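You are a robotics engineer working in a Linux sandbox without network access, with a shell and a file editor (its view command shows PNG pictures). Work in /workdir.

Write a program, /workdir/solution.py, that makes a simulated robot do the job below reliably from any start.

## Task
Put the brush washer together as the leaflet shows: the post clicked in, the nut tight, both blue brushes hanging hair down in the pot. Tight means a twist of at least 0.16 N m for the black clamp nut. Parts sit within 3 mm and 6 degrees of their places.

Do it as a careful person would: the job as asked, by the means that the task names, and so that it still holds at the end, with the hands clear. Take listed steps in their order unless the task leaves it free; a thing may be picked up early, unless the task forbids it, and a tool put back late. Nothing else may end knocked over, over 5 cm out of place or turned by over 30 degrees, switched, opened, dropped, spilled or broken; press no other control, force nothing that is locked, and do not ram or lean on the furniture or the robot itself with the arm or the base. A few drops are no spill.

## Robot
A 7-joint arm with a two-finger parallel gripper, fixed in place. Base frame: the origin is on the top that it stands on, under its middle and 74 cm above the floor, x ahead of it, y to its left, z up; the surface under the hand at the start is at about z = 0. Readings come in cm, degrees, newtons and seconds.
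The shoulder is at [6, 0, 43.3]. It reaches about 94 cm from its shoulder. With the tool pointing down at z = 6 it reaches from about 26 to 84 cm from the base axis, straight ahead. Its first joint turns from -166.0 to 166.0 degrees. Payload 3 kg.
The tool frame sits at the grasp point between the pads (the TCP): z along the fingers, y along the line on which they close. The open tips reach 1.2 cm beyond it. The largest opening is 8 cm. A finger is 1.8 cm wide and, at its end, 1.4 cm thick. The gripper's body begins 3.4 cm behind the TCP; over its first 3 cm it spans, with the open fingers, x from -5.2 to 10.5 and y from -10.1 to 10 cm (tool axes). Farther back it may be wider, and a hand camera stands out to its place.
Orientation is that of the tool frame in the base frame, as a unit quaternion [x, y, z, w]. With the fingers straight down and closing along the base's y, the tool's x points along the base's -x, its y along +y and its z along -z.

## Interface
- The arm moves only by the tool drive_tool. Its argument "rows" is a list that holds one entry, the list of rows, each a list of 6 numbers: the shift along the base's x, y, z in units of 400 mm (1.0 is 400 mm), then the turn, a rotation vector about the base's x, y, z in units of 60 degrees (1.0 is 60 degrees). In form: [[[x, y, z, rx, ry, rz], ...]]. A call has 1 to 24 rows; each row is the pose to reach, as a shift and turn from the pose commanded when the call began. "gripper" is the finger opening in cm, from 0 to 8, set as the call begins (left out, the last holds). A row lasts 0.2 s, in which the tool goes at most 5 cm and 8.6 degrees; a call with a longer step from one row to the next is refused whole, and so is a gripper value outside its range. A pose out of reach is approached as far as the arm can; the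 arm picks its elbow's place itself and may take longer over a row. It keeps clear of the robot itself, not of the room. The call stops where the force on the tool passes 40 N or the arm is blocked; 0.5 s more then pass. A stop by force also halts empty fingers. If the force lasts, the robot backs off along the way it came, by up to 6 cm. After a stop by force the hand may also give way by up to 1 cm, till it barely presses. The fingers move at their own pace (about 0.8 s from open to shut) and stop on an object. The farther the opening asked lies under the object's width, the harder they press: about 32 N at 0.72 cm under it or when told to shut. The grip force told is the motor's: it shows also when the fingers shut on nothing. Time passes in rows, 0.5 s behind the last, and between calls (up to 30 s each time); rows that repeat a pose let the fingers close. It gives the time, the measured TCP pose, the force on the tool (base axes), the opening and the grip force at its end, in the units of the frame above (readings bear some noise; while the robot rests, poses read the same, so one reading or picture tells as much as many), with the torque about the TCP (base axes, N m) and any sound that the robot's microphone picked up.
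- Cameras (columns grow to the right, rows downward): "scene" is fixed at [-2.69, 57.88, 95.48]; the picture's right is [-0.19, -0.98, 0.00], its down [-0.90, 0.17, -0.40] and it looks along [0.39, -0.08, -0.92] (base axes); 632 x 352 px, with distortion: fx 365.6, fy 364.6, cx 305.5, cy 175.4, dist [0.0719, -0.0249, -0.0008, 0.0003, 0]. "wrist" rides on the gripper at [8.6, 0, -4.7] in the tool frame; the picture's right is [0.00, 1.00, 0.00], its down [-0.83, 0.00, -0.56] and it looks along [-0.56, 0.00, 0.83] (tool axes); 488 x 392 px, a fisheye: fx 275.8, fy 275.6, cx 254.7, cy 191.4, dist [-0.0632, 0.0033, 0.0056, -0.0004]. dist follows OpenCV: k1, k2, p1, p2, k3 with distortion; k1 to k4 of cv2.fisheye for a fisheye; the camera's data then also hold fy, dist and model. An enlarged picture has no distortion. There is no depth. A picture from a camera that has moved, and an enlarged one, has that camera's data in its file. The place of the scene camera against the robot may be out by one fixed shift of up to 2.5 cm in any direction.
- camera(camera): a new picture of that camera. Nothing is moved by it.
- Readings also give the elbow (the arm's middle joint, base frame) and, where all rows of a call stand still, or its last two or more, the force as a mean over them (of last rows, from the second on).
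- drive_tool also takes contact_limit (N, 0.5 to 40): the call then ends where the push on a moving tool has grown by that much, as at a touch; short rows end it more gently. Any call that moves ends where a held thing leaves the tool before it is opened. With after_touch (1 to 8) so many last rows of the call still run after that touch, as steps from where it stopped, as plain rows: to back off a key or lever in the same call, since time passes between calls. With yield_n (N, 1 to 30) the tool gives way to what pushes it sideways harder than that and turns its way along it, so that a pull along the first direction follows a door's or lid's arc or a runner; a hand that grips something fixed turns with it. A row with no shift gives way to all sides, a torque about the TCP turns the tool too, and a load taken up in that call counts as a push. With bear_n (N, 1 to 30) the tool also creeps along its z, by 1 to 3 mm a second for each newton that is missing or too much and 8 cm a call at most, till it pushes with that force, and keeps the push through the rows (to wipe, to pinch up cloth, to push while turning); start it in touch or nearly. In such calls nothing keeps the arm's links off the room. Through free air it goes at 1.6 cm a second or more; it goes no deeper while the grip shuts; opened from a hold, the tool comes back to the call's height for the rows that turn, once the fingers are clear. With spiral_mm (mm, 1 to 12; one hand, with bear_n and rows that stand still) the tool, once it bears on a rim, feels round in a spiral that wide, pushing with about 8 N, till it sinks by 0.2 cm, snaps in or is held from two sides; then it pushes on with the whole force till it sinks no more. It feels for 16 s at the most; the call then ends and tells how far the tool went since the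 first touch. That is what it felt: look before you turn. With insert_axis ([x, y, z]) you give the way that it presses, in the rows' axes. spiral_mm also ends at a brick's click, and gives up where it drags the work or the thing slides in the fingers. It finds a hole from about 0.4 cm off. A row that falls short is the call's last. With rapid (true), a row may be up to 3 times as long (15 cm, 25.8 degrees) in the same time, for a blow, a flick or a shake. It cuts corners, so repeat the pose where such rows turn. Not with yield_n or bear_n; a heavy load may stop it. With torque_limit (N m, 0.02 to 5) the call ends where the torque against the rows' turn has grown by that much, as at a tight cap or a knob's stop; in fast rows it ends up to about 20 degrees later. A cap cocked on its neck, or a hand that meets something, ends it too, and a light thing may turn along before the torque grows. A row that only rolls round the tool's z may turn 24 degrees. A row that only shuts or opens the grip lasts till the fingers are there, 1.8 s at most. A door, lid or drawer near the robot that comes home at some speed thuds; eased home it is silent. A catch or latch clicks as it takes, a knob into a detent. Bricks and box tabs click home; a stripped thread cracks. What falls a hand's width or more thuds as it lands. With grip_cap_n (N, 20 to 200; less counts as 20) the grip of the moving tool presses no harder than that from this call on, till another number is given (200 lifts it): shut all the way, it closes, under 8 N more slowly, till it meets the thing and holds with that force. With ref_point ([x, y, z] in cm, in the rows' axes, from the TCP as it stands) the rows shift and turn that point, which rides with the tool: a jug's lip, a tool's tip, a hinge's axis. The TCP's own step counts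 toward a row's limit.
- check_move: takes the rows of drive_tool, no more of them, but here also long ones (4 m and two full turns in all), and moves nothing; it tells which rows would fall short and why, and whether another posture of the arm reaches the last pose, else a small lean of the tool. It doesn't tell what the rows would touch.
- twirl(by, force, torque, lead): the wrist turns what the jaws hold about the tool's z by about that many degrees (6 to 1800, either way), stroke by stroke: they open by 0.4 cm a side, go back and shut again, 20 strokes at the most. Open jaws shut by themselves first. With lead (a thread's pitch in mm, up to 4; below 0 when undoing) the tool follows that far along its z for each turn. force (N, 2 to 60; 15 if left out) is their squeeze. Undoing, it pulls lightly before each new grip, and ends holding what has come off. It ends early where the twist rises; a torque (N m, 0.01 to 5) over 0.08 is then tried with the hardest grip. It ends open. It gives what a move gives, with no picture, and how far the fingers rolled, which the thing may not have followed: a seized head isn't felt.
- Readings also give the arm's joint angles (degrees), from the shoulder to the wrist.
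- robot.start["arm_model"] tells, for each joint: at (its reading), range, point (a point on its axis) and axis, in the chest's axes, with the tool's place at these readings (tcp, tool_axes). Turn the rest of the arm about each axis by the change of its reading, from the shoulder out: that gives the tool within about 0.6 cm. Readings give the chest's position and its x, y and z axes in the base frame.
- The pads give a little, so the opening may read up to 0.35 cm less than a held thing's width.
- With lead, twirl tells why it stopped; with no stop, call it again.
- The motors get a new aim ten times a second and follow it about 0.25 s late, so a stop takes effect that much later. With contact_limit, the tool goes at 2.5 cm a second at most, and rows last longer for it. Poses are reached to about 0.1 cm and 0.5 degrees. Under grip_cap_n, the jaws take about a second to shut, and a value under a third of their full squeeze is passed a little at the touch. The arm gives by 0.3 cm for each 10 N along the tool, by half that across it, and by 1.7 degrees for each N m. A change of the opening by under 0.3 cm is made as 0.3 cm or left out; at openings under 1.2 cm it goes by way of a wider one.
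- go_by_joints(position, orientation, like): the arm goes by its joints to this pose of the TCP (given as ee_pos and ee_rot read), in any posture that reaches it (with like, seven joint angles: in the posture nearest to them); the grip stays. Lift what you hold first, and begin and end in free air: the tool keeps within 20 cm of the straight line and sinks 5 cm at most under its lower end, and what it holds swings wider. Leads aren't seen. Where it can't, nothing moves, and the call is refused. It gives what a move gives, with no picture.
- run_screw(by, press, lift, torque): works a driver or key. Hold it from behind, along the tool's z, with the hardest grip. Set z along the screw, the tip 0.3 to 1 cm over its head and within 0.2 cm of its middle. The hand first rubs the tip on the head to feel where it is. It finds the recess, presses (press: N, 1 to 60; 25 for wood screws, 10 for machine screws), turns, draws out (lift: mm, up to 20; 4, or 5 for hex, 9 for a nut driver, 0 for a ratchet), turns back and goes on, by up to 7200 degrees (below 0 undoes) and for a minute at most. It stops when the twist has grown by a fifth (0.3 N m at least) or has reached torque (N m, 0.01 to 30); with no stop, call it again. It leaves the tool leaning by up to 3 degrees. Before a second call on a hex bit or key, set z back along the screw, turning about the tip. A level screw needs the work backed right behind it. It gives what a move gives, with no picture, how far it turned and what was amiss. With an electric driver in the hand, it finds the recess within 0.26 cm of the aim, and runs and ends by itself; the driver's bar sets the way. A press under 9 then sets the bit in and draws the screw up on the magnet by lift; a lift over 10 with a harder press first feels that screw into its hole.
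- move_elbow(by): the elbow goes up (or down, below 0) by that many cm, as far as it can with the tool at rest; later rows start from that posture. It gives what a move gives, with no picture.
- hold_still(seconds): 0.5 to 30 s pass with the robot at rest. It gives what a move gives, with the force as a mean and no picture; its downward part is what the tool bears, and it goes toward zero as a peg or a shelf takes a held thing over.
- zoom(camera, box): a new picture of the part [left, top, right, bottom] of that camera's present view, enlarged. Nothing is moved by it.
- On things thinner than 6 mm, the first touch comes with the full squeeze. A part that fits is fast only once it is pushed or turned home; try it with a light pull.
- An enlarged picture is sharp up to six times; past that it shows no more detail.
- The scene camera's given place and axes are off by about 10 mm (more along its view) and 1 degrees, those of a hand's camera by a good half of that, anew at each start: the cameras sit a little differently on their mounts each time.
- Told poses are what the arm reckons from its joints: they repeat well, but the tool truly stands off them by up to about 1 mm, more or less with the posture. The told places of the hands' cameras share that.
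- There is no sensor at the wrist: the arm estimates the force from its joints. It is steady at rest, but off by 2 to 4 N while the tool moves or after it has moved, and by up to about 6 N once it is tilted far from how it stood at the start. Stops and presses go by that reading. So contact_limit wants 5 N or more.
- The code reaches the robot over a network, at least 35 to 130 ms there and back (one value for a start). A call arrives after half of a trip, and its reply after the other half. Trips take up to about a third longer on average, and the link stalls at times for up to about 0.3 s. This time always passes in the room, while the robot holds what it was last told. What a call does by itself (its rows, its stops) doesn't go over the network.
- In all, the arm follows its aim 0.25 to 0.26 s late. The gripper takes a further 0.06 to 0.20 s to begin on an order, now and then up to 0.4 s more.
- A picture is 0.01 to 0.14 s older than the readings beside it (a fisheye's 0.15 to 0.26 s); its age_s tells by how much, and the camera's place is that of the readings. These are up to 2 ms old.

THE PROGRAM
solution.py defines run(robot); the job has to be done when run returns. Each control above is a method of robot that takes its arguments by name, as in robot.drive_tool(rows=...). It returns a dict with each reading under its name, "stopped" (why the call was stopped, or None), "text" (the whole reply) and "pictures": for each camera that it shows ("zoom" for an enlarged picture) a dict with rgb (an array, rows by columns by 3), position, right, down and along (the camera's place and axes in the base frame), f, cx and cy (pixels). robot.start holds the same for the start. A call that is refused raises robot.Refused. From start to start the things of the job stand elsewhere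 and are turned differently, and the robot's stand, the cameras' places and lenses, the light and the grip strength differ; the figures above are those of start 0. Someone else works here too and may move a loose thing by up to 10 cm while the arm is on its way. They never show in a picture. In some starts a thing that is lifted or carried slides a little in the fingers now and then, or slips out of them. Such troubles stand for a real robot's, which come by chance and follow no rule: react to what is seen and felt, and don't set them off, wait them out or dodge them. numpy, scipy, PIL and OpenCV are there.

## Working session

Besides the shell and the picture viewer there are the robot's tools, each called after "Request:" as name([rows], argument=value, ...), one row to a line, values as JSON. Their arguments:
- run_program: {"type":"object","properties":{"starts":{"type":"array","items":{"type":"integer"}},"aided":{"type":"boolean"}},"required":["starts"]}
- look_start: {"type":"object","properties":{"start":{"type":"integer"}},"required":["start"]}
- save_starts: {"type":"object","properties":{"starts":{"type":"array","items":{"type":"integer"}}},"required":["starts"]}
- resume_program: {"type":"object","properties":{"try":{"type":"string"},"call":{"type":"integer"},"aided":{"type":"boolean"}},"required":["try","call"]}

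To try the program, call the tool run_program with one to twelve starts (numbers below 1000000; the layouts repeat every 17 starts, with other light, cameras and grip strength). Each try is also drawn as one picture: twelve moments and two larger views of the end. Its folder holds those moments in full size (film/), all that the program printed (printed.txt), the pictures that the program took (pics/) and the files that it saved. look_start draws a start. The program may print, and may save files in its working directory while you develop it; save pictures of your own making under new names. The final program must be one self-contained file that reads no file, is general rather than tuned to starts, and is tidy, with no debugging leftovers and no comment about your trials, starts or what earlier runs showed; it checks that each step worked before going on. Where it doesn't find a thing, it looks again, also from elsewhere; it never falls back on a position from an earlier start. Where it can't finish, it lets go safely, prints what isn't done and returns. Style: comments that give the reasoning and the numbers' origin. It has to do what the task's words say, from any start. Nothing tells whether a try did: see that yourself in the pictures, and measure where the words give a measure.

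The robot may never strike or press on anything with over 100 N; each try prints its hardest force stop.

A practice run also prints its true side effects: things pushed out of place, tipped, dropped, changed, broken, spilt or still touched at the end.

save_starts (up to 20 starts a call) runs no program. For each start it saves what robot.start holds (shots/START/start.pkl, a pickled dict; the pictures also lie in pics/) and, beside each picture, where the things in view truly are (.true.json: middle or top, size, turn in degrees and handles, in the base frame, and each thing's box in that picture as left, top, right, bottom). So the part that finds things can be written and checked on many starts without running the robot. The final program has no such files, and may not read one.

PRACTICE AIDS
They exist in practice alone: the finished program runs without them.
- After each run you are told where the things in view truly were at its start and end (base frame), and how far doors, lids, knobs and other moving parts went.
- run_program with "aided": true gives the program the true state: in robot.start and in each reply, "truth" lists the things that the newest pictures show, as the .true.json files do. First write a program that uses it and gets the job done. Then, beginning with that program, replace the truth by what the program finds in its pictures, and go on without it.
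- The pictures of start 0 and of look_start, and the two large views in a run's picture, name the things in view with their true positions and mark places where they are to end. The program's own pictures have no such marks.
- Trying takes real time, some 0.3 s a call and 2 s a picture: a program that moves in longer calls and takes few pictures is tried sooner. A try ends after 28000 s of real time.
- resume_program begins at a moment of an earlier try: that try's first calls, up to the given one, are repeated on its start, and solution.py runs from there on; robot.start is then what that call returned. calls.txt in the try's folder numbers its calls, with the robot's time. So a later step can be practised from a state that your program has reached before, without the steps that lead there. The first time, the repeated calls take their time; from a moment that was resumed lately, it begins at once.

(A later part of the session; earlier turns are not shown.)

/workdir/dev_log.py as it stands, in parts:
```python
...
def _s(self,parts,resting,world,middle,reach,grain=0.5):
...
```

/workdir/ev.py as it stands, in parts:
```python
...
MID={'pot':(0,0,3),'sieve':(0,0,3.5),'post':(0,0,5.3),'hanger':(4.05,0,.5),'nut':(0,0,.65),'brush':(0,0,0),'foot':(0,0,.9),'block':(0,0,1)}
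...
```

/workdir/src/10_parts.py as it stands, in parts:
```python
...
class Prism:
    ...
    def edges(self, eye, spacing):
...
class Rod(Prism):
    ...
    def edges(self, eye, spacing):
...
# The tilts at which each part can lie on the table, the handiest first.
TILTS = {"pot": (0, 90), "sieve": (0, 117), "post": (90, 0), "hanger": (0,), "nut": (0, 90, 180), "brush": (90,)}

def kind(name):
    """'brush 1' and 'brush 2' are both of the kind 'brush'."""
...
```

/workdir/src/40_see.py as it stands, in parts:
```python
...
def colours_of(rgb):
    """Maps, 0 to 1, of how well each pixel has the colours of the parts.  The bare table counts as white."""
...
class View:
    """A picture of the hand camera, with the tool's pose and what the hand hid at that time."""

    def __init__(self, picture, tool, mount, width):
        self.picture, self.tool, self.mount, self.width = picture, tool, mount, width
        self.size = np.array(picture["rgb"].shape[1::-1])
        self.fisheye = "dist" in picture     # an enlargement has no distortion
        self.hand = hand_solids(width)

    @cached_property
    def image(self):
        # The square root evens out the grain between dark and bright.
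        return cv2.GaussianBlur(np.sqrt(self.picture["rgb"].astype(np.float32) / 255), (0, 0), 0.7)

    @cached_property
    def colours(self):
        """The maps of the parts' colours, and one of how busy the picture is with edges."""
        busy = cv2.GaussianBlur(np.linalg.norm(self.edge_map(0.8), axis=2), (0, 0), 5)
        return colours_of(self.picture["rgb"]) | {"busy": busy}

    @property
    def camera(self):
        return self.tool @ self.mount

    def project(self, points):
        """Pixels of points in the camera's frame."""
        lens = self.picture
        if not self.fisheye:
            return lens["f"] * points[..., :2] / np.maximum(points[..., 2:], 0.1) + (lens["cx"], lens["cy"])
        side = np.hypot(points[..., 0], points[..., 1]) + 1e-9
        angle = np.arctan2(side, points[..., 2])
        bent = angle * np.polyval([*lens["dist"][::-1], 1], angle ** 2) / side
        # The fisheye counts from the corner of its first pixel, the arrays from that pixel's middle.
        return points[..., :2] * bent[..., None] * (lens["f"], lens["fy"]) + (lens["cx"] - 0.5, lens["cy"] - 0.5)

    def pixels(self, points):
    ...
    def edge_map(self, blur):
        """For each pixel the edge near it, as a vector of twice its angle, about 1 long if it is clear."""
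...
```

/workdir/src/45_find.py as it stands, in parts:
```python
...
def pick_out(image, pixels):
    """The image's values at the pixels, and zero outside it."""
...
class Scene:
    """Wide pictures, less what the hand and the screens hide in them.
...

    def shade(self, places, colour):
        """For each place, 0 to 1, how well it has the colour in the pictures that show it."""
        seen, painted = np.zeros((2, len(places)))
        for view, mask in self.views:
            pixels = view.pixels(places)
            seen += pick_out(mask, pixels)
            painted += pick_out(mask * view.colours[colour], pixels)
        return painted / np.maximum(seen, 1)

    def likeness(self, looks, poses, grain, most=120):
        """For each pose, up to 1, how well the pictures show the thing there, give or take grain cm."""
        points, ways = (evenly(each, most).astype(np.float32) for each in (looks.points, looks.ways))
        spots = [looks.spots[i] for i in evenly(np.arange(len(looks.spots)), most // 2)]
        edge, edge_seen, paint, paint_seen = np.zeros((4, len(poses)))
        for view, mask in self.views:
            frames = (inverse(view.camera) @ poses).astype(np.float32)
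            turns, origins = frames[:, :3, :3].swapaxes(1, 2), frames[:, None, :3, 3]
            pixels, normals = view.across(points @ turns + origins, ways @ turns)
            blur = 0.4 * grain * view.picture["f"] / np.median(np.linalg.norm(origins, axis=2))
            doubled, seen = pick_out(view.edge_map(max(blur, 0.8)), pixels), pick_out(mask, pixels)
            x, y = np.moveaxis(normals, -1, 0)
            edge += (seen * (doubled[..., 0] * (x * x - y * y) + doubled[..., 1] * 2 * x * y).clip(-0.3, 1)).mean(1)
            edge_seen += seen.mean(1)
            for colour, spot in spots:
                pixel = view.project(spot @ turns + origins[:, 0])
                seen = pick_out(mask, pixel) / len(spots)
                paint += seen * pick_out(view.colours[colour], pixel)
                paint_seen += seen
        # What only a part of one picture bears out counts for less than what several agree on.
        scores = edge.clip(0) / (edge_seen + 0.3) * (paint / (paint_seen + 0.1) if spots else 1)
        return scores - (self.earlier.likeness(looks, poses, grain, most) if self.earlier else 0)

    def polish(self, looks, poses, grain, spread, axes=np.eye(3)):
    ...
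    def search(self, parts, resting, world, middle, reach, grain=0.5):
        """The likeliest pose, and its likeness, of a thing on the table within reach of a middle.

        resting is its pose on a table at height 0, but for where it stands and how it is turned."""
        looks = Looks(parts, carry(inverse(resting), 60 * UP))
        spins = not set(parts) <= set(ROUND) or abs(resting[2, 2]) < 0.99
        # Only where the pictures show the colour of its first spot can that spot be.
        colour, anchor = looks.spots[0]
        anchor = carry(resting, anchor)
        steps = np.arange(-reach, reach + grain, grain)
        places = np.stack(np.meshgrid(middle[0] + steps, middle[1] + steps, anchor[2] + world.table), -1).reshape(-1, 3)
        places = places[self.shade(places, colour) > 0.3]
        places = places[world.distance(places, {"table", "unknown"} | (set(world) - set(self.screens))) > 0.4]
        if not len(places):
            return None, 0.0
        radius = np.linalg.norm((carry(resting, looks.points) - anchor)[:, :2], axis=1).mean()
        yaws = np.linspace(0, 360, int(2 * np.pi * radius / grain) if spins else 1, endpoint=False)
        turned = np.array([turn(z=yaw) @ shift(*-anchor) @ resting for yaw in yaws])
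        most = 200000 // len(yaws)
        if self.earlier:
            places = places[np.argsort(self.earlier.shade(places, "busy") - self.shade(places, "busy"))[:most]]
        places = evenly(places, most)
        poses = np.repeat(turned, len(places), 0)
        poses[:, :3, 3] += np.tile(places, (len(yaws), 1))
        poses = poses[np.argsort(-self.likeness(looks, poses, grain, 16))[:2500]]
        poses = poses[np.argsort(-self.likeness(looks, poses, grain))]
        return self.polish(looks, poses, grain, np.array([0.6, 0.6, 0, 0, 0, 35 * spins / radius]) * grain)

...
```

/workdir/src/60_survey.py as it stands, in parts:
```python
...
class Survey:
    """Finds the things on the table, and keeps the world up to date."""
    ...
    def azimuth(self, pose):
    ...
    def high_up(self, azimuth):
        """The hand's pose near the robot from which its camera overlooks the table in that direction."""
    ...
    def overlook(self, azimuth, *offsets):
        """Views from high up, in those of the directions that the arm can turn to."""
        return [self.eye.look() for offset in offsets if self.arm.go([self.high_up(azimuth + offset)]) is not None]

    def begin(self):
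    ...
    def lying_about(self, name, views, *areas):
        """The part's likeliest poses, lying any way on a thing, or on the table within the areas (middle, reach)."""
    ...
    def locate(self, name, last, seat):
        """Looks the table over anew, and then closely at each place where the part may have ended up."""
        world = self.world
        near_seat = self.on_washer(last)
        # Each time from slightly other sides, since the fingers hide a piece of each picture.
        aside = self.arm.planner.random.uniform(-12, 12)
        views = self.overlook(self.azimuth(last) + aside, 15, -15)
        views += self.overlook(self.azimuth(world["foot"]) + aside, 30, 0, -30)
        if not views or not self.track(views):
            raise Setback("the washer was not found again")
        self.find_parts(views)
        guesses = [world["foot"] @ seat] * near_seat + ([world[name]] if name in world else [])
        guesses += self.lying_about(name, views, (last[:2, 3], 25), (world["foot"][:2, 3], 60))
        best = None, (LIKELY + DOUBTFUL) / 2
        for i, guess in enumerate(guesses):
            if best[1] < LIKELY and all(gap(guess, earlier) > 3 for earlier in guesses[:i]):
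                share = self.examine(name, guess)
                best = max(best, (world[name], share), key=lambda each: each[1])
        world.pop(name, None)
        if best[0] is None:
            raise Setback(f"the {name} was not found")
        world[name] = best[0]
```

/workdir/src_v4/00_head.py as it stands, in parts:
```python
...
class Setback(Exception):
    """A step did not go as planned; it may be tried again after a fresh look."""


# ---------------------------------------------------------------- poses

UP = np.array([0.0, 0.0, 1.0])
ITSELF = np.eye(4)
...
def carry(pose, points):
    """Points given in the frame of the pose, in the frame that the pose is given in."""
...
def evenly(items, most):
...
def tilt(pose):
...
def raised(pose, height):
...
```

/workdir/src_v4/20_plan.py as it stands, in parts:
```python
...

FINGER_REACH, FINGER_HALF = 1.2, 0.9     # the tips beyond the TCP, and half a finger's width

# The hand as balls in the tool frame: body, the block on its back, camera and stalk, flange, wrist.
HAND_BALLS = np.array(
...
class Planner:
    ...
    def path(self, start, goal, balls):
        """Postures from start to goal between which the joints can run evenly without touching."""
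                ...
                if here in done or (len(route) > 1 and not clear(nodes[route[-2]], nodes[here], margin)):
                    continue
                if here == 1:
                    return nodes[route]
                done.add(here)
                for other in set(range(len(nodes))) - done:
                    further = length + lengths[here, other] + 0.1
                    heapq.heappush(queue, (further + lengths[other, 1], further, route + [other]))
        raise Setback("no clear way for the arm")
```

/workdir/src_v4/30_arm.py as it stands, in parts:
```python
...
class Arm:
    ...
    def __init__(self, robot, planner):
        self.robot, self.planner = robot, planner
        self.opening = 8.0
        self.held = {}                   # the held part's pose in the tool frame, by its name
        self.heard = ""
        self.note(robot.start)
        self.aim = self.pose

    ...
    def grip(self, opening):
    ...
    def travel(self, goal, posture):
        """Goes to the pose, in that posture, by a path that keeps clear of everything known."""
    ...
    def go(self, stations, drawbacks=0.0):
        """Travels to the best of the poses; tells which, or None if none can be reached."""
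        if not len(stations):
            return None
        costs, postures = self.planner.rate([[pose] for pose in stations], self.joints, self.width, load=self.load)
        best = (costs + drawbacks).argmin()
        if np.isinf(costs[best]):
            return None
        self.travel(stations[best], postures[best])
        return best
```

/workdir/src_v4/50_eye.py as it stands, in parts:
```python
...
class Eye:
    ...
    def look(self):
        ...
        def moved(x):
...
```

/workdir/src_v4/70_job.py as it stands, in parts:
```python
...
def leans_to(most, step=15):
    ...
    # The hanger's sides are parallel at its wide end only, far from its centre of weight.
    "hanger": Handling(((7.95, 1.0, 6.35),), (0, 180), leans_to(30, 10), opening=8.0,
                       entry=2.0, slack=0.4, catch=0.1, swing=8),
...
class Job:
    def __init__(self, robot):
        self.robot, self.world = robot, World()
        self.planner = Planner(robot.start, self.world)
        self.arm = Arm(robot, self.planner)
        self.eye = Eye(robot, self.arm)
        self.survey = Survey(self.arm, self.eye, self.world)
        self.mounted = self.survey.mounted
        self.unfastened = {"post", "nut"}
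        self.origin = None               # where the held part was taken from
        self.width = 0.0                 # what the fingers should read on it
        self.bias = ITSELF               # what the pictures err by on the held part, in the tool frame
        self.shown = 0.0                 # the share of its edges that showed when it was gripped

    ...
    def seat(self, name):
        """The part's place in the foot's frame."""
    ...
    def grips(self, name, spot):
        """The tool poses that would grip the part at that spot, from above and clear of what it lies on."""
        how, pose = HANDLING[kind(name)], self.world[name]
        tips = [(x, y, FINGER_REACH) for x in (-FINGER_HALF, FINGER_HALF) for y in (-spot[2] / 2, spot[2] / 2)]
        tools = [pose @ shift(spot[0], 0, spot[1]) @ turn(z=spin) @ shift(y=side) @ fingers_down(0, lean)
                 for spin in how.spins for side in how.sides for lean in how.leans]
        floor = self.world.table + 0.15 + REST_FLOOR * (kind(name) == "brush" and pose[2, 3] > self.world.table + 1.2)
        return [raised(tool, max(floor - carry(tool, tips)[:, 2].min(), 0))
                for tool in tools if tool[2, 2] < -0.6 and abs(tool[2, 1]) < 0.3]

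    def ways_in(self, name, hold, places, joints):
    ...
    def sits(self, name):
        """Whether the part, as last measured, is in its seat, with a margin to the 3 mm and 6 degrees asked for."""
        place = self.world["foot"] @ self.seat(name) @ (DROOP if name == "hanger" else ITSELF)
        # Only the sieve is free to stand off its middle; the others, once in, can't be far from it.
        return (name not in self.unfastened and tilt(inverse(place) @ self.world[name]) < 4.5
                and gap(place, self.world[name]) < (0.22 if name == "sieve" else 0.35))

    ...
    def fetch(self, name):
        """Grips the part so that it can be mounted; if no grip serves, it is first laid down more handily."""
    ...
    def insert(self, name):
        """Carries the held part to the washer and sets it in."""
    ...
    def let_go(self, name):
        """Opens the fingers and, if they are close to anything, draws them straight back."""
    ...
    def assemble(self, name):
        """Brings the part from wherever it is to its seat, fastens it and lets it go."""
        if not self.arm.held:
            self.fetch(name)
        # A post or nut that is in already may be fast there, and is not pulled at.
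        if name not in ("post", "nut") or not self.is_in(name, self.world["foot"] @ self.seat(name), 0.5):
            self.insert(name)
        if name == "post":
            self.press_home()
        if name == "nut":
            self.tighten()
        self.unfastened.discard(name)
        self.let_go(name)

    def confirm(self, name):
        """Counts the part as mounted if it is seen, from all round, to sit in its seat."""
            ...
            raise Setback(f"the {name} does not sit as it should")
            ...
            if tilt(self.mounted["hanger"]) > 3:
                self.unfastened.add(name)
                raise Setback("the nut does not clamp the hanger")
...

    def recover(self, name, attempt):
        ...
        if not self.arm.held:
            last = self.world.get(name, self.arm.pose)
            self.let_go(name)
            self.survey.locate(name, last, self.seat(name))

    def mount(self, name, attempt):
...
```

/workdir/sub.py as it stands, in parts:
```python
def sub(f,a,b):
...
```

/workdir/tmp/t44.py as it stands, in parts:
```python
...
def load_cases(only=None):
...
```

View /workdir/tmp/a.png

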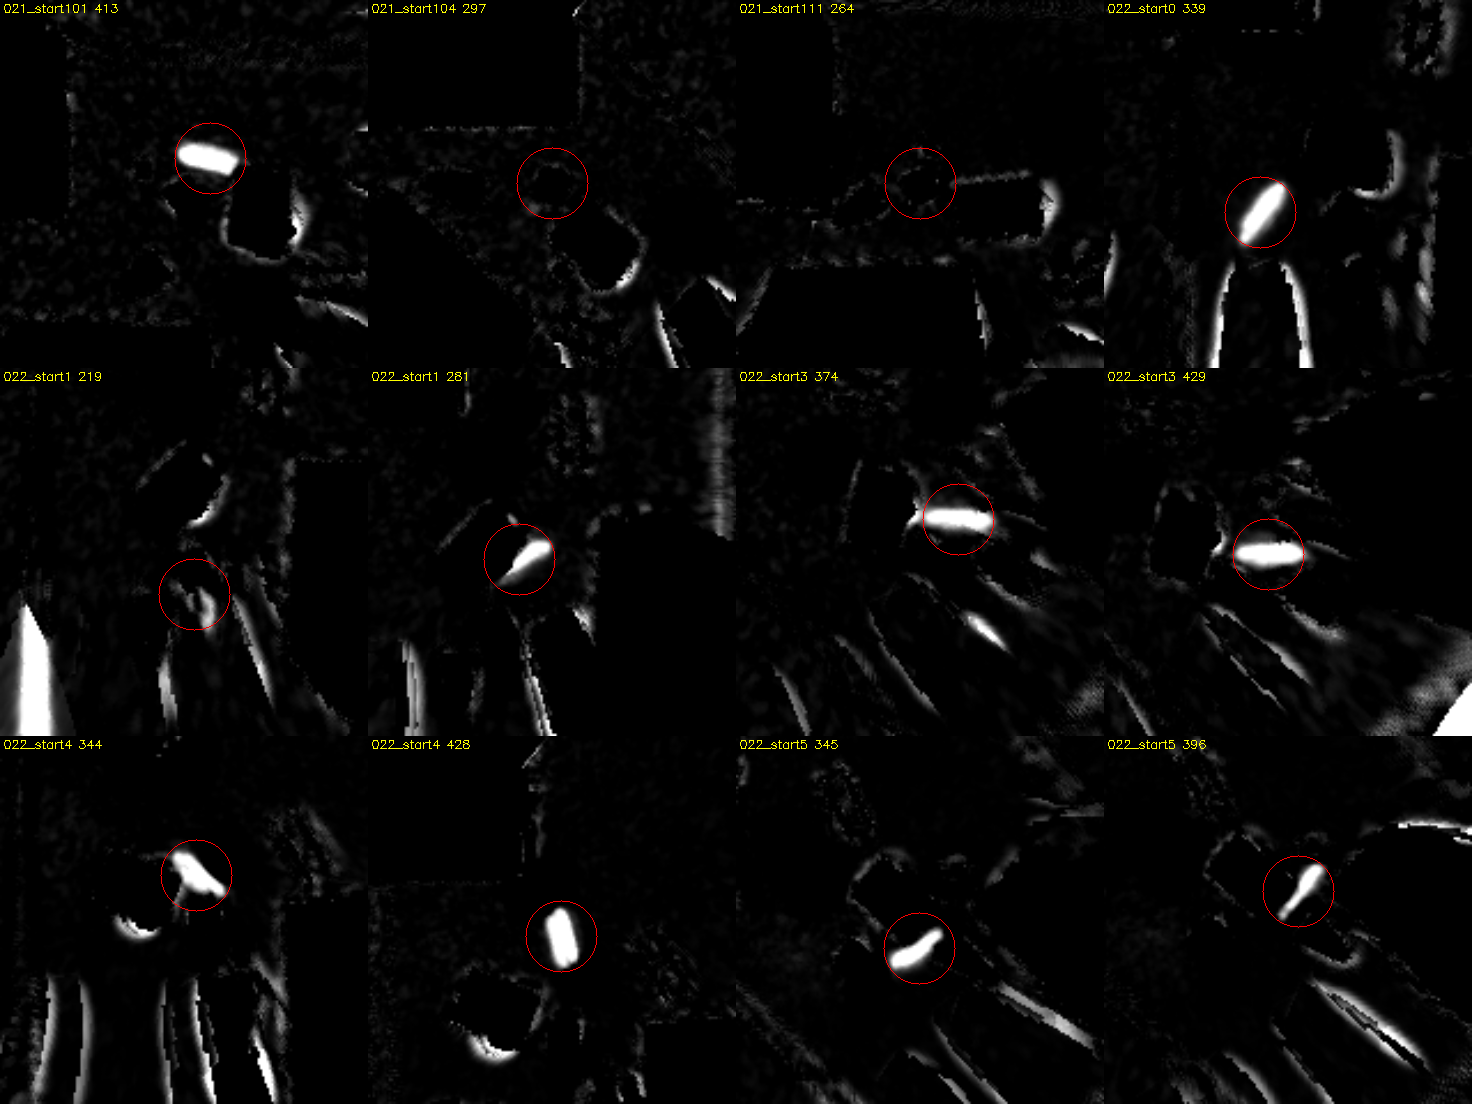

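```bash
cd /workdir && python - <<'E'
from sub import sub
sub('40_see.py','''        """The maps of the parts' colours, and one of how busy the picture is with edges."""
        busy = cv2.GaussianBlur(np.linalg.norm(self.edge_map(0.8), axis=2), (0, 0), 5)
        return colours_of(self.picture["rgb"]) | {"busy": busy}
''','''        return colours_of(self.picture["rgb"])
''')
sub('45_find.py','''    def shade(self, places, colour):
        """For each place, 0 to 1, how well it has the colour in the pictures that show it."""
        seen, painted = np.zeros((2, len(places)))
        for view, mask in self.views:
            pixels = view.pixels(places)
            seen += pick_out(mask, pixels)
            painted += pick_out(mask * view.colours[colour], pixels)
        return painted / np.maximum(seen, 1)
''','''    @cached_property
    def bustle(self):
        """For each picture a map, 0 to 1, of how busy it is with edges."""
        return [cv2.GaussianBlur(mask * np.linalg.norm(view.edge_map(0.8), axis=2), (0, 0), 2.5)
                for view, mask in self.views]

    def shade(self, points, maps, unseen=0.0):
        """For each point the mean of the maps, over the pictures that show it."""
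        seen, total = np.zeros((2, *points.shape[:-1]))
        for (view, mask), values in zip(self.views, maps):
            pixels = view.pixels(points)
            seen += pick_out(mask, pixels)
            total += pick_out(mask * values, pixels)
        return np.where(seen > 0, total / np.maximum(seen, 1), unseen)

    def novelty(self, points):
        """How much busier it is at the points than it was: about 0.4 on a thing that has come to lie there."""
        return self.shade(points, self.bustle) - self.earlier.shade(points, self.earlier.bustle, 1.0)
''')
sub('45_find.py','''        return scores - (self.earlier.likeness(looks, poses, grain, most) if self.earlier else 0)
''','''        if self.earlier:
            points = evenly(points, most // 3) @ poses[:, :3, :3].swapaxes(1, 2) + poses[:, None, :3, 3]
            scores *= np.clip(self.novelty(points).clip(0).mean(1) / 0.3, 0, 1)
        return scores
''')
sub('45_find.py','places[self.shade(places, colour) > 0.3]','places[self.shade(places, [view.colours[colour] for view, _ in self.views]) > 0.3]')
sub('45_find.py','''        most = 200000 // len(yaws)
        if self.earlier:
            places = places[np.argsort(self.earlier.shade(places, "busy") - self.shade(places, "busy"))[:most]]
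        places = evenly(places, most)
''','''        if self.earlier:
            places = places[np.argsort(-self.novelty(places))[:60000 // len(yaws)]]
        places = evenly(places, 200000 // len(yaws))
''')
sub('10_parts.py','"post": (90, 0)','"post": (90,)')
E
cat > tmp/t45.py <<'E'
import sys; sys.path.insert(0,'.'); sys.path.insert(0,'tmp')
from t44 import *
import types,time
k=int(sys.argv[1]); only=sys.argv[2:]
for i,(r,n,name,W,f,vs,last,x) in enumerate(load_cases(only)):
    if i%2!=k: continue
    S=types.SimpleNamespace(world=W,at_first=Scene(f,{})); t0=time.time(); out=[]; _s=Scene.search
    def s2(self,*a):
        o=_s(self,*a); out.append(o); return o
    Scene.search=s2
    G=Survey.lying_about(S,name,vs,(last[:2,3],25),(W['foot'][:2,3],60)); Scene.search=_s
    print(r[1:3],r[9:],n,name,x['tilt'],'%.0fs'%(time.time()-t0),' '.join('%.2f:%.0f'%(s,np.linalg.norm(carry(p,MID[kind(name)])-x['centre'])) for p,s in sorted(out,key=lambda o:-o[1])[:5] if p is not None),flush=True)
E
(timeout 570 python tmp/t45.py 0 > tmp/o1.txt 2>&1 & timeout 570 python tmp/t45.py 1 > tmp/o2.txt 2>&1; wait); cat tmp/o1.txt tmp/o2.txt | sort -k4,4 -s
```

```text
21 104 719 brush 2 0 8s 0.08:11 0.08:6 0.05:13 0.05:13
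21 111 695 brush 2 0 7s 0.23:44 0.23:44
21 104 613 brush 1 90 4s 0.03:9 0.03:9 0.01:12
21 110 603 brush 1 90 4s 0.01:1 0.01:1
21 111 592 brush 1 90 8s 0.02:4 0.02:4 0.00:11
21 104 397 hanger 0 3s 0.46:0 0.46:0
21 110 377 hanger 0 8s 0.34:0 0.34:0
21 111 365 hanger 0 7s 0.16:1 0.16:1 0.04:3
21 104 504 nut 0 9s 0.62:0 0.62:0 0.60:2 0.55:0 0.55:2
21 110 482 nut 0 13s 0.44:15 0.06:22 0.06:18 0.06:19 0.02:1
21 111 475 nut 0 12s 0.46:0 0.46:0 0.39:0 0.38:0 0.30:30
21 104 297 post 0 11s 0.21:54 0.07:21 0.04:23 0.03:25 0.02:15
21 111 264 post 0 12s 0.17:50 0.14:22 0.07:17 0.05:15 0.02:26
22 0 339 post 90 16s 0.32:2 0.32:2 0.14:19 0.13:9 0.13:9
22 1 219 post 105 18s 0.11:34 0.11:1 0.09:2 0.08:28 0.05:29
22 3 374 post 90 25s 0.31:1 0.31:1 0.27:6 0.27:6 0.18:9
22 4 344 post 90 16s 0.44:1 0.44:1 0.38:2 0.37:3 0.23:18
22 5 396 post 90 13s 0.27:1 0.26:1 0.25:3 0.20:9 0.08:6
21 101 413 post 90 13s 0.46:3 0.46:3 0.35:3 0.34:3 0.21:7
22 1 281 post 90 15s 0.23:1 0.23:1 0.21:2 0.15:9 0.04:28
22 3 429 post 90 22s 0.33:0 0.33:1 0.28:3 0.22:5 0.22:9
22 4 428 post 90 15s 0.46:0 0.46:0 0.24:24 0.09:27 0.09:7
22 5 345 post 90 17s 0.31:2 0.31:2 0.31:2 0.28:3 0.22:9
21 101 70 pot 0 16s 0.31:0 0.31:0 0.19:1 0.19:2 0.04:7
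21 104 68 pot 0 11s 0.56:0 0.56:0 0.30:1 0.30:1 0.12:6
21 111 69 pot 0 14s 0.55:0 0.55:0 0.31:1 0.31:1 0.21:4
22 0 131 pot 0 18s 0.51:0 0.51:0 0.23:1 0.22:1 0.19:3
22 2 78 pot 0 15s 0.57:0 0.57:0 0.38:1 0.38:1 0.03:18
22 3 76 pot 0 20s 0.28:2 0.25:0 0.25:0 0.13:2 0.13:1
22 5 78 pot 0 16s 0.60:0 0.60:0 0.44:2 0.26:1 0.25:1
21 110 70 pot 0 11s 0.18:0 0.18:0 0.08:1 0.08:1 0.07:34
22 0 73 pot 0 17s 0.50:0 0.50:0 0.21:1 0.20:1 0.02:27
22 1 67 pot 0 20s 0.19:0 0.19:0 0.16:46 0.10:1 0.10:1
22 3 148 pot 0 20s 0.38:1 0.15:2 0.14:2 0.12:2 0.08:66
21 101 215 sieve 0 11s 0.46:0 0.46:0 0.18:17 0.17:2 0.17:2
21 101 313 sieve 0 11s 0.40:1 0.40:1 0.19:2 0.19:2 0.17:22
21 110 167 sieve 0 12s 0.14:1 0.14:1 0.13:36 0.13:36 0.07:2
22 3 216 sieve 0 17s 0.34:0 0.34:0 0.15:2 0.15:2 0.10:22
22 4 117 sieve 0 17s 0.56:0 0.56:0 0.30:17 0.16:16 0.06:5
22 5 240 sieve 0 12s 0.52:0 0.52:0 0.17:24 0.17:24 0.12:64
21 101 166 sieve 0 14s 0.20:1 0.20:1 0.17:31 0.06:2 0.06:2
21 101 264 sieve 0 12s 0.34:0 0.34:0 0.15:22 0.12:3 0.12:3
21 104 161 sieve 0 7s 0.12:35 0.07:36 0.05:37 0.02:40 0.02:36
21 111 166 sieve 0 13s 0.19:0 0.19:0 0.14:34 0.07:3 0.07:3
22 0 235 sieve 0 15s 0.45:0 0.45:0 0.17:1 0.17:1 0.09:33
22 2 183 sieve 0 17s 0.49:0 0.36:3 0.21:7 0.18:9 0.17:10
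22 3 270 sieve 0 20s 0.46:0 0.46:0 0.15:1 0.15:1 0.12:21
22 4 179 sieve 0 14s 0.38:6 0.19:6 0.05:8 0.04:3 0.01:53
22 5 184 sieve 0 17s 0.27:0 0.27:0 0.16:32 0.15:59 0.14:32
```

```bash
cd /workdir && python ev.py 022_start4 150-310 | cut -c1-170; python ev.py '019*' 0-140 lower miss examine foot hold | grep -A7 -E '^#|sieve' | cut -c1-150 | head -60
```

```text
# 022_start4 table -0.03
152 v54 hold sieve 0.8 0.81 1.36 [0.0 -0.0 0.0 -0.01 -0.1 -0.0]  H(0.06 -0.01 0.08) t0
153 v54 DROP sieve  H(-0.00 -0.04 0.10) t6
156 v54 setback the sieve slipped out of the fingers 
156 v54 == sieve 2 
170 v58 foot 0.87 [-0.01 0.01 -0.01 -0.0 -0.0 0.14]  F(-0.01 0.03 0.25)
193 v67 foot 0.88 [-0.03 -0.1 0.02 -0.0 -0.0 -0.1]  F(0.00 -0.07 0.15)
193 v67 try sieve 0.7 [0.04 0.19 0.01 0.15 -0.04 0.0] 
193 v67 examine sieve 0.7 [0.04 0.19 0.01 0.15 -0.04 0.0] 
206 v73 foot 0.88 [0.01 -0.0 0.02 -0.0 -0.0 -0.01]  F(0.01 -0.07 0.14)
206 v73 try sieve 0.73 [0.08 0.32 -0.01 -0.01 0.01 -0.02] 
206 v73 examine sieve 0.73 [0.08 0.32 -0.01 -0.01 0.01 -0.02] 
206 v73 setback the sieve does not sit as it should 
206 v73 == sieve 3 
220 v77 foot 0.87 [0.01 0.08 -0.01 -0.0 -0.0 -0.02]  F(-0.01 0.01 0.12)
244 v86 foot 0.88 [-0.03 -0.08 -0.0 -0.0 -0.0 0.03]  F(-0.00 -0.08 0.15)
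244 v86 try sieve 0.69 [0.04 0.19 -0.0 0.19 -0.07 0.01] 
244 v86 examine sieve 0.69 [0.04 0.19 -0.0 0.19 -0.07 0.01] 
257 v92 foot 0.9 [0.03 -0.01 0.04 -0.0 -0.0 -0.19]  F(0.03 -0.08 -0.04)
257 v92 try sieve 0.76 [0.05 0.33 -0.02 0.04 0.18 -0.0] 
257 v92 examine sieve 0.76 [0.05 0.33 -0.02 0.04 0.18 -0.0] 
257 v92 setback the sieve does not sit as it should 
257 v92 == sieve 4 
271 v96 foot 0.88 [0.01 0.1 -0.01 -0.0 -0.0 0.18]  F(-0.00 0.02 0.14)
294 v105 foot 0.85 [-0.03 -0.09 0.01 -0.0 -0.0 0.03]  F(0.00 -0.08 0.17)
294 v105 try sieve 0.71 [0.04 0.2 0.02 0.17 -0.04 0.01] 
294 v105 examine sieve 0.71 [0.04 0.2 0.02 0.17 -0.04 0.01] 
307 v111 foot 0.88 [0.02 -0.0 0.03 -0.0 -0.0 -0.11]  F(0.02 -0.07 0.07)
307 v111 try sieve 0.69 [0.03 0.19 0.02 0.13 0.01 -0.01] 
307 v111 examine sieve 0.69 [0.03 0.19 0.02 0.13 0.01 -0.01] 
307 v111 == post 0 
307 v111 plan post [4.7] [[0.0 0.0 9.25 0.04 0.0 -0.0]] 
# 019_start101 table -0.14
55 v16 hold pot 0.45 0.47 0.44 [0.0 -0.01 -0.01 0.22 0.02 -0.02]  H(0.03 0.08 -0.00) t1
60 v18 hold pot 0.45 0.46 0.44 [-0.0 0.01 0.02 0.09 -0.2 0.11]  H(-0.03 0.08 0.02) t1
61 v19 foot 0.73 [0.03 -0.05 0.13 -0.0 0.0 0.12]  H(-0.03 0.08 0.02) t1 F(0.09 -0.02 0.05)
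65 v21 hold pot 0.45 0.49 0.44 [-0.0 0.01 0.02 0.06 -0.15 0.02]  H(-0.01 0.04 0.04) t1
66 v22 foot 0.76 [-0.02 0.03 0.14 0.0 -0.0 0.01]  H(-0.01 0.04 0.04) t1 F(0.06 -0.04 0.06)
68 v22 lower True 0.07 [-0.02 0.09 -0.07 -0.36 -0.04 -0.1] [0.2 0.2 1.4]  F(0.06 -0.04 0.06)
68 v22 miss pot 0.12 0.1 
--
123 v41 examine sieve 0.56 [0.44 0.16 -0.04 0.07 -0.02 -0.0] 
# 019_start104 table -0.04
51 v15 hold pot 0.55 0.6 0.45 [-0.01 -0.02 -0.01 -0.13 0.19 -0.34]  H(-0.06 -0.02 -0.03) t1
56 v17 hold pot 0.55 0.55 0.45 [-0.0 -0.02 -0.04 -0.36 0.03 -0.12]  H(-0.03 -0.04 -0.03) t1
57 v18 foot 0.88 [0.02 -0.0 0.04 -0.0 -0.0 0.1]  H(-0.03 -0.04 -0.03) t1 F(0.06 0.04 -0.26)
61 v20 hold pot 0.55 0.6 0.45 [-0.01 -0.02 -0.01 -0.1 0.33 -0.18]  H(-0.02 -0.01 -0.02) t1
62 v21 foot 0.9 [-0.02 -0.01 0.04 0.0 -0.0 -0.08]  H(-0.02 -0.01 -0.02) t1 F(0.05 0.02 -0.35)
64 v21 lower True 0.02 [-0.03 0.01 -0.02 0.4 -0.11 -0.05] [-1.9  1.5 -0.1]  F(0.05 0.02 -0.35)
64 v21 miss pot 0.05 0.05 
--
99 v35 hold sieve 0.75 0.68 1.36 [-0.01 0.0 -0.0 0.04 0.1 -0.02]  H(0.10 0.01 0.07) t0
105 v37 hold sieve 0.75 0.7 1.36 [-0.01 0.01 0.01 0.12 0.04 -0.07]  H(0.19 0.04 0.04) t0
106 v38 foot 0.87 [0.05 0.0 0.02 0.0 -0.0 -0.02]  H(0.19 0.04 0.04) t0 F(0.09 0.05 -0.27)
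110 v40 hold sieve 0.75 0.69 1.36 [-0.01 0.01 0.01 0.14 0.07 -0.08]  H(0.13 -0.04 0.00) t0
111 v41 foot 0.85 [-0.09 0.01 0.01 -0.0 0.0 -0.09]  H(0.13 -0.04 0.00) t0 F(0.01 -0.00 -0.36)
114 v41 lower True -0.03 [0.02 0.0 0.03 -0.03 -0.13 -0.05] [-0.7  2.6 -0.8]  F(0.01 -0.00 -0.36)
114 v41 miss sieve 0.01 -0.03 
129 v47 foot 0.87 [0.03 -0.0 0.06 0.0 0.0 0.03]  F(0.04 0.01 -0.33)
129 v47 examine sieve 0.82 [-0.1 -0.01 -0.03 -0.08 0.16 -0.05] 
# 019_start110 table -0.10
56 v16 hold pot 0.54 0.52 0.36 [0.0 -0.01 -0.01 -0.23 -0.01 0.1]  H(0.06 -0.11 0.10) t0
61 v18 hold pot 0.54 0.56 0.36 [-0.0 -0.0 0.01 -0.14 0.12 -0.07]  H(0.12 -0.10 0.02) t1
62 v19 foot 0.79 [-0.08 0.08 0.11 0.0 0.0 -0.08]  H(0.12 -0.10 0.02) t1 F(0.09 -0.03 -0.00)
66 v21 hold pot 0.54 0.6 0.36 [-0.0 -0.02 0.0 -0.29 -0.16 -0.04]  H(0.05 -0.08 0.12) t1
67 v22 foot 0.82 [-0.01 -0.01 0.11 -0.0 0.0 0.02]  H(0.05 -0.08 0.12) t1 F(0.09 -0.02 0.02)
69 v22 lower True 0.0 [-0.01 -0.08 -0.0 0.34 -0.12 0.05] [ 0.1 -1.5  1.6]  F(0.09 -0.02 0.02)
69 v22 miss pot 0.1 0.02 
--
105 v36 hold sieve 0.77 0.79 1.38 [0.0 0.0 0.0 -0.03 -0.21 0.0]  H(0.03 -0.00 0.12) t0
110 v38 hold sieve 0.77 0.75 1.38 [0.0 -0.01 -0.0 -0.19 -0.13 -0.0]  H(-0.01 -0.00 0.15) t0
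111 v39 foot 0.73 [0.04 0.0 0.09 0.0 0.0 0.09]  H(-0.01 -0.00 0.15) t0 F(0.03 -0.01 -0.00)
115 v41 hold sieve 0.77 0.69 1.38 [-0.01 -0.01 -0.0 -0.18 0.08 -0.0]  H(0.01 -0.02 0.19) t0
116 v42 foot 0.78 [-0.01 0.01 0.07 0.0 -0.0 0.06]  H(0.01 -0.02 0.19) t0 F(0.03 -0.01 0.06)
119 v42 lower True -0.02 [-0.03 -0.06 0.02 0.04 0.11 -0.25] [0.1 0.  0.1]  F(0.03 -0.01 0.06)
119 v42 miss sieve 0.06 -0.02 
135 v48 foot 0.71 [-0.04 -0.01 0.03 -0.0 0.0 -0.09]  F(0.07 0.01 -0.03)
135 v48 examine sieve 0.67 [0.0 -0.04 0.01 -0.06 0.1 -0.02] 
# 019_start111 table -0.04
54 v16 hold pot 0.62 0.55 0.34 [0.0 -0.0 -0.02 -0.27 -0.08 0.04]  H(-0.09 -0.06 0.05) t0
59 v18 hold pot 0.62 0.61 0.34 [0.0 0.01 -0.01 -0.22 -0.07 0.07]  H(-0.08 -0.07 0.07) t0
59 v18 foot 0.83 [-0.01 -0.0 0.08 -0.0 -0.0 0.16]  H(-0.08 -0.07 0.07) t0 F(0.04 -0.04 0.16)
63 v20 hold pot 0.62 0.6 0.34 [-0.0 0.0 -0.01 -0.24 -0.13 -0.01]  H(-0.11 -0.06 0.02) t0
63 v20 foot 0.77 [0.03 0.02 0.09 -0.0 0.0 0.02]  H(-0.11 -0.06 0.02) t0 F(0.07 -0.02 0.18)
65 v20 lower True 0.0 [-0.02 -0.02 -0.0 0.15 0.2 0.1] [ 0.9 -0.9 -0.3]  F(0.07 -0.02 0.18)
65 v20 miss pot 0.03 0.01 
--
99 v34 hold sieve 0.77 0.79 1.37 [-0.0 -0.0 0.0 -0.0 -0.06 -0.0]  H(-0.06 0.00 0.05) t0
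105 v36 hold sieve 0.77 0.82 1.37 [0.0 -0.0 0.0 0.01 -0.04 -0.0]  H(0.04 -0.03 0.07) t0
106 v37 foot 0.78 [-0.03 0.0 0.03 0.0 -0.0 -0.16]  H(0.04 -0.03 0.07) t0 F(0.01 -0.05 0.10)
110 v39 hold sieve 0.77 0.8 1.37 [0.01 -0.0 0.0 0.01 -0.03 0.0]  H(-0.03 -0.04 0.05) t0
111 v40 foot 0.75 [0.0 -0.02 0.02 0.0 0.0 0.17]  H(-0.03 -0.04 0.05) t0 F(0.01 -0.07 0.27)
```

```bash
cd /workdir && python - <<'E'
from sub import sub
sub('00_head.py','''    """A step did not go as planned; it may be tried again after a fresh look."""
''','''    """A step did not go as planned; it may be tried again after a fresh look."""


class NoWay(Setback):
    """No clear path leads to a pose; nothing has moved."""
''')
sub('20_plan.py','raise Setback("no clear way for the arm")','raise NoWay("there is no clear way for the arm")')
sub('30_arm.py','''        best = (costs + drawbacks).argmin()
        if np.isinf(costs[best]):
            return None
        self.travel(stations[best], postures[best])
        return best
''','''        for choice in np.argsort(costs + drawbacks)[:min(np.isfinite(costs).sum(), 4)]:
            with suppress(NoWay):
                self.travel(stations[choice], postures[choice])
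                return choice
        return None
''')
sub('60_survey.py','''        return [self.eye.look() for offset in offsets if self.arm.go([self.high_up(azimuth + offset)]) is not None]
''','''        views = []
        for offset in offsets:
            if self.arm.go([self.high_up(azimuth + offset)]) is not None:
                if self.arm.opening < WIDE_OPEN:
                    self.arm.grip(WIDE_OPEN)         # so that what lies straight ahead shows between the fingers
                views.append(self.eye.look())
        return views
''')
sub('20_plan.py','''FINGER_REACH, FINGER_HALF = 1.2, 0.9     # the tips beyond the TCP, and half a finger's width
''','''FINGER_REACH, FINGER_HALF = 1.2, 0.9     # the tips beyond the TCP, and half a finger's width
WIDE_OPEN = 8.0
''')
sub('30_arm.py','self.opening = 8.0','self.opening = WIDE_OPEN')
sub('70_job.py','leans_to(30, 10), opening=8.0','leans_to(30, 10), opening=WIDE_OPEN')
sub('60_survey.py','self.overlook(self.azimuth(last) + aside, 15, -15)','self.overlook(self.azimuth(last) + aside, 10, -10)')
sub('70_job.py','''        self.unfastened = {"post", "nut"}
''','''        self.set_in = set()              # the parts that the hand has set in their seats, and fastened if need be
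        self.missing = {}                # where each part that is being looked for was last known to be
''')
sub('70_job.py','return (name not in self.unfastened and tilt','return (name in self.set_in and tilt')
sub('70_job.py','''        if not self.arm.held:
            self.fetch(name)
''','''        # Even a part that falls straight into its seat is taken again and set down properly.
        self.set_in.discard(name)
        if not self.arm.held:
            self.fetch(name)
''')
sub('70_job.py','self.unfastened.discard(name)','self.set_in.add(name)')
sub('70_job.py','self.unfastened.add(name)','self.set_in.discard(name)')
sub('70_job.py','''            last = self.world.get(name, self.arm.pose)
            self.let_go(name)
            self.survey.locate(name, last, self.seat(name))
''','''            last = self.missing.setdefault(name, self.world.get(name, self.arm.pose))
            self.let_go(name)
            self.survey.locate(name, last, self.seat(name))
            del self.missing[name]
''')
sub('70_job.py','''        return [raised(tool, max(floor - carry(tool, tips)[:, 2].min(), 0))
                for tool in tools if tool[2, 2] < -0.6 and abs(tool[2, 1]) < 0.3]
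''','''        # Only a brush that hangs in the washer is taken with the hand level.
        flattest = 0.3 if kind(name) == "brush" and tilt(pose) < 30 else -0.6
        return [raised(tool, max(floor - carry(tool, tips)[:, 2].min(), 0))
                for tool in tools if tool[2, 2] < flattest and abs(tool[2, 1]) < 0.3]
''')
E
sed -i 's/^DROP=.*/DROP=["pot","sieve","post"]*2; SEED=1; ORDER=ORDER[:3]/' dev_run_drop.py; sh mk.sh dev_run_drop.py
```

```text
(no output)
```

Request:
run_program(starts=[0,2,3,4,6,7], aided=true)

```text
start 0: the program ran to its end; ended at 700 s after 426 calls; force stops 0; side effects: none; picture: runs/023_start0/film.png
truly, at the start (base frame, cm): brush washer foot middle [25.0, 48.1, 0.9], turned 15.0 degrees; steel rinsing pot middle [23.1, 23.1, 3.0], turned -81.0 degrees; rinsing sieve middle [52.4, 37.2, 3.5], turned -28.0 degrees; red brush hanger middle [29.5, 77.6, 0.5], turned -120.0 degrees; blue wash brush middle [39.2, 23.1, 1.6], turned 7.0 degrees; blue wash brush middle [44.0, 23.7, 1.6], turned 7.0 degrees; square washer post middle [25.1, 62.0, 7.3], turned -62.0 degrees; black clamp nut middle [39.4, 71.6, 0.7], turned -122.0 degrees; double brush rest middle [41.7, 22.8, 0.8], turned -83.0 degrees
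truly, at the end (base frame, cm): brush washer foot middle [25.0, 48.1, 0.9], turned 15.0 degrees; steel rinsing pot middle [27.4, 48.7, 4.0], turned -31.0 degrees; rinsing sieve middle [27.4, 48.9, 4.9], turned 13.0 degrees; red brush hanger middle [29.5, 77.6, 0.5], turned -120.0 degrees; blue wash brush middle [39.2, 23.1, 1.6], turned 7.0 degrees; blue wash brush middle [44.0, 23.7, 1.6], turned 7.0 degrees; square washer post middle [19.7, 46.8, 7.1], turned -75.0 degrees; black clamp nut middle [39.4, 71.6, 0.7], turned -122.0 degrees
Setback: the pot slipped out of the fingers.
Setback: the pot slipped out of the fingers.
Setback: the sieve slipped out of the fingers.
Setback: the sieve slipped out of the fingers.
The brush washer is put together.

start 2: the program ran to its end; ended at 1563 s after 823 calls; force stops 0; side effects: none; picture: runs/023_start2/film.png
truly, at the start (base frame, cm): brush washer foot middle [19.4, 47.7, 0.9], turned 38.0 degrees; steel rinsing pot middle [38.8, 45.2, 3.0], turned 27.0 degrees; rinsing sieve middle [44.6, 73.1, 3.5], turned 58.0 degrees; red brush hanger middle [-11.5, 36.5, 0.5], turned 20.0 degrees; blue wash brush middle [18.7, 65.6, 1.6], turned 115.0 degrees; blue wash brush middle [16.7, 70.0, 1.6], turned 115.0 degrees; square washer post middle [10.3, 36.0, 7.3], turned 16.0 degrees; black clamp nut middle [12.2, 54.1, 0.7], turned -77.0 degrees; small peg block middle [10.3, 36.0, 1.0], turned 16.0 degrees; double brush rest middle [18.2, 68.1, 0.8], turned 25.0 degrees
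truly, at the end (base frame, cm): brush washer foot middle [19.4, 47.7, 0.9], turned 38.0 degrees; steel rinsing pot middle [21.4, 49.2, 4.0], turned 64.0 degrees; rinsing sieve middle [21.4, 49.4, 4.9], turned -168.0 degrees; red brush hanger middle [-11.5, 36.5, 0.5], turned 20.0 degrees; blue wash brush middle [18.7, 65.6, 1.6], turned 115.0 degrees; blue wash brush middle [16.7, 70.0, 1.6], turned 115.0 degrees; square washer post middle [13.9, 45.4, 2.6], turned 30.0 degrees; black clamp nut middle [12.2, 54.1, 0.7], turned -77.0 degrees
Setback: the pot slipped out of the fingers.
Setback: the pot is not between the fingers.
Setback: the sieve slipped out of the fingers.
Setback: the sieve slipped out of the fingers.
Setback: the post slipped out of the fingers.
Setback: the post slipped out of the fingers.
Setback: the post can't be gripped where it is.
Setback: the post can't be gripped where it is.
Setback: the post can't be gripped where it is.
Setback: the post can't be gripped where it is.
Setback: the post can't be gripped where it is.
Setback: the post can't be gripped where it is.
Setback: the post can't be gripped where it is.
Setback: the post was not found.
Not done: post not mounted.

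start 3: the program ran to its end; ended at 1521 s after 1020 calls; force stops 0; side effects: bw sieve was dropped, not set down; picture: runs/023_start3/film.png
truly, at the start (base frame, cm): brush washer foot middle [49.6, 30.4, 0.9], turned -78.0 degrees; steel rinsing pot middle [37.9, 20.6, 3.0], turned -143.0 degrees; rinsing sieve middle [64.7, 9.4, 3.5], turned 25.0 degrees; red brush hanger middle [77.7, 44.1, 0.5], turned -125.0 degrees; blue wash brush middle [44.8, 7.5, 1.6], turned -78.0 degrees; blue wash brush middle [45.8, 2.8, 1.6], turned -78.0 degrees; square washer post middle [59.7, 40.6, 7.3], turned -147.0 degrees; black clamp nut middle [67.6, 20.5, 0.7], turned -107.0 degrees; double brush rest middle [44.7, 5.0, 0.8], turned -168.0 degrees
truly, at the end (base frame, cm): brush washer foot middle [49.6, 30.4, 0.9], turned -78.0 degrees; steel rinsing pot middle [50.2, 28.0, 4.0], turned -134.0 degrees; rinsing sieve middle [50.0, 28.0, 4.9], turned 55.0 degrees; red brush hanger middle [77.7, 44.1, 0.5], turned -125.0 degrees; blue wash brush middle [44.8, 7.5, 1.6], turned -78.0 degrees; blue wash brush middle [45.8, 2.8, 1.6], turned -78.0 degrees; square washer post middle [72.5, 29.5, 0.8], turned -135.0 degrees; black clamp nut middle [67.6, 20.5, 0.7], turned -107.0 degrees
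Setback: the pot slipped out of the fingers.
Setback: the pot slipped out of the fingers.
Setback: the sieve slipped out of the fingers.
Setback: the sieve slipped out of the fingers.
Setback: the post slipped out of the fingers.
Setback: the post slipped out of the fingers.
Setback: the post is not between the fingers.
Setback: the post did not go into its place.
Setback: the post did not go into its place.
Setback: the post did not go into its place.
Setback: the arm was stopped on its way (None).
Setback: the post did not click in.
Setback: the post did not click in.
Setback: the post did not click in.
Not done: post not mounted.

start 4: the program ran to its end; ended at 693 s after 452 calls; force stops 0; side effects: bw post was dropped, not set down; bw sieve was dropped, not set down; picture: runs/023_start4/film.png
truly, at the start (base frame, cm): brush washer foot middle [9.0, 50.5, 0.9], turned 22.0 degrees; steel rinsing pot middle [18.3, 24.9, 3.0], turned 1.0 degrees; rinsing sieve middle [27.7, 44.2, 3.5], turned -176.0 degrees; red brush hanger middle [30.7, 77.5, 0.5], turned -88.0 degrees; blue wash brush middle [42.6, 43.2, 1.6], turned -31.0 degrees; blue wash brush middle [46.7, 40.7, 1.6], turned -31.0 degrees; square washer post middle [23.5, 56.7, 7.3], turned -92.0 degrees; black clamp nut middle [31.5, 66.1, 0.7], turned 164.0 degrees; double brush rest middle [44.3, 41.5, 0.8], turned -121.0 degrees; small peg block middle [23.5, 56.7, 1.0], turned -92.0 degrees
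truly, at the end (base frame, cm): brush washer foot middle [9.0, 50.5, 0.9], turned 22.0 degrees; steel rinsing pot middle [11.3, 51.4, 4.0], turned 53.0 degrees; rinsing sieve middle [11.3, 51.5, 4.9], turned -150.0 degrees; red brush hanger middle [30.7, 77.5, 0.5], turned -88.0 degrees; blue wash brush middle [42.6, 43.2, 1.6], turned -31.0 degrees; blue wash brush middle [46.7, 40.7, 1.6], turned -31.0 degrees; square washer post middle [3.9, 48.4, 7.1], turned 112.0 degrees; black clamp nut middle [31.5, 66.1, 0.7], turned 164.0 degrees
Setback: the sieve slipped out of the fingers.
Setback: the sieve slipped out of the fingers.
Setback: the post slipped out of the fingers.
Setback: the post slipped out of the fingers.
The brush washer is put together.

start 6: the program ran to its end; ended at 773 s after 477 calls; force stops 0; side effects: none; picture: runs/023_start6/film.png
truly, at the start (base frame, cm): brush washer foot middle [21.0, 46.1, 0.9], turned 45.0 degrees; steel rinsing pot middle [37.3, 42.1, 3.0], turned -48.0 degrees; rinsing sieve middle [44.9, 53.9, 3.5], turned 90.0 degrees; red brush hanger middle [2.1, 33.9, 0.5], turned 3.0 degrees; blue wash brush middle [35.3, 69.8, 1.6], turned 97.0 degrees; blue wash brush middle [34.7, 74.5, 1.6], turned 97.0 degrees; square washer post middle [28.9, 28.2, 7.3], turned 83.0 degrees; black clamp nut middle [8.2, 50.4, 0.7], turned 105.0 degrees; leaflet middle [-16.8, 51.4, 13.3], turned 34.0 degrees; small peg block middle [28.9, 28.2, 1.0], turned 83.0 degrees; double brush rest middle [35.6, 72.2, 0.8], turned 7.0 degrees
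truly, at the end (base frame, cm): brush washer foot middle [21.0, 46.1, 0.9], turned 45.0 degrees; steel rinsing pot middle [22.7, 47.9, 4.0], turned -27.0 degrees; rinsing sieve middle [22.7, 47.9, 4.9], turned 107.0 degrees; red brush hanger middle [2.1, 33.9, 0.5], turned 3.0 degrees; blue wash brush middle [35.3, 69.8, 1.6], turned 97.0 degrees; blue wash brush middle [34.7, 74.5, 1.6], turned 97.0 degrees; square washer post middle [17.1, 42.3, 7.1], turned 135.0 degrees; black clamp nut middle [8.2, 50.4, 0.7], turned 105.0 degrees
Setback: the pot slipped out of the fingers.
Setback: the pot slipped out of the fingers.
Setback: the sieve slipped out of the fingers.
Setback: the sieve slipped out of the fingers.
Setback: the sieve slipped out of the fingers.
The brush washer is put together.

start 7: the program ran to its end; ended at 1263 s after 701 calls; force stops 0; side effects: none; picture: runs/023_start7/film.png
truly, at the start (base frame, cm): brush washer foot middle [71.3, 16.4, 0.9], turned -82.0 degrees; steel rinsing pot middle [55.6, 53.5, 3.0], turned 89.0 degrees; rinsing sieve middle [56.6, 18.7, 3.5], turned 159.0 degrees; red brush hanger middle [31.0, 20.4, 0.5], turned 13.0 degrees; blue wash brush middle [72.5, 35.4, 1.6], turned 97.0 degrees; blue wash brush middle [71.9, 40.1, 1.6], turned 97.0 degrees; square washer post middle [43.7, 27.2, 7.3], turned -14.0 degrees; black clamp nut middle [50.8, 35.2, 0.7], turned 153.0 degrees; leaflet middle [14.5, 44.6, 13.3], turned -12.0 degrees; small peg block middle [43.7, 27.2, 1.0], turned -14.0 degrees
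truly, at the end (base frame, cm): brush washer foot middle [71.3, 16.4, 0.9], turned -82.0 degrees; steel rinsing pot middle [71.7, 13.9, 4.0], turned 67.0 degrees; rinsing sieve middle [71.6, 13.9, 4.9], turned -125.0 degrees; red brush hanger middle [31.0, 20.4, 0.5], turned 13.0 degrees; blue wash brush middle [72.5, 35.4, 1.6], turned 97.0 degrees; blue wash brush middle [71.9, 40.1, 1.6], turned 97.0 degrees; square washer post middle [70.6, 21.9, 7.1], turned 7.0 degrees; black clamp nut middle [38.9, 33.8, 1.3], turned 39.0 degrees
Setback: the sieve slipped out of the fingers.
Setback: the sieve slipped out of the fingers.
Setback: the post slipped out of the fingers.
Setback: the post slipped out of the fingers.
Setback: the post is not between the fingers.
Setback: the post slipped out of the fingers.
The brush washer is put together.
```

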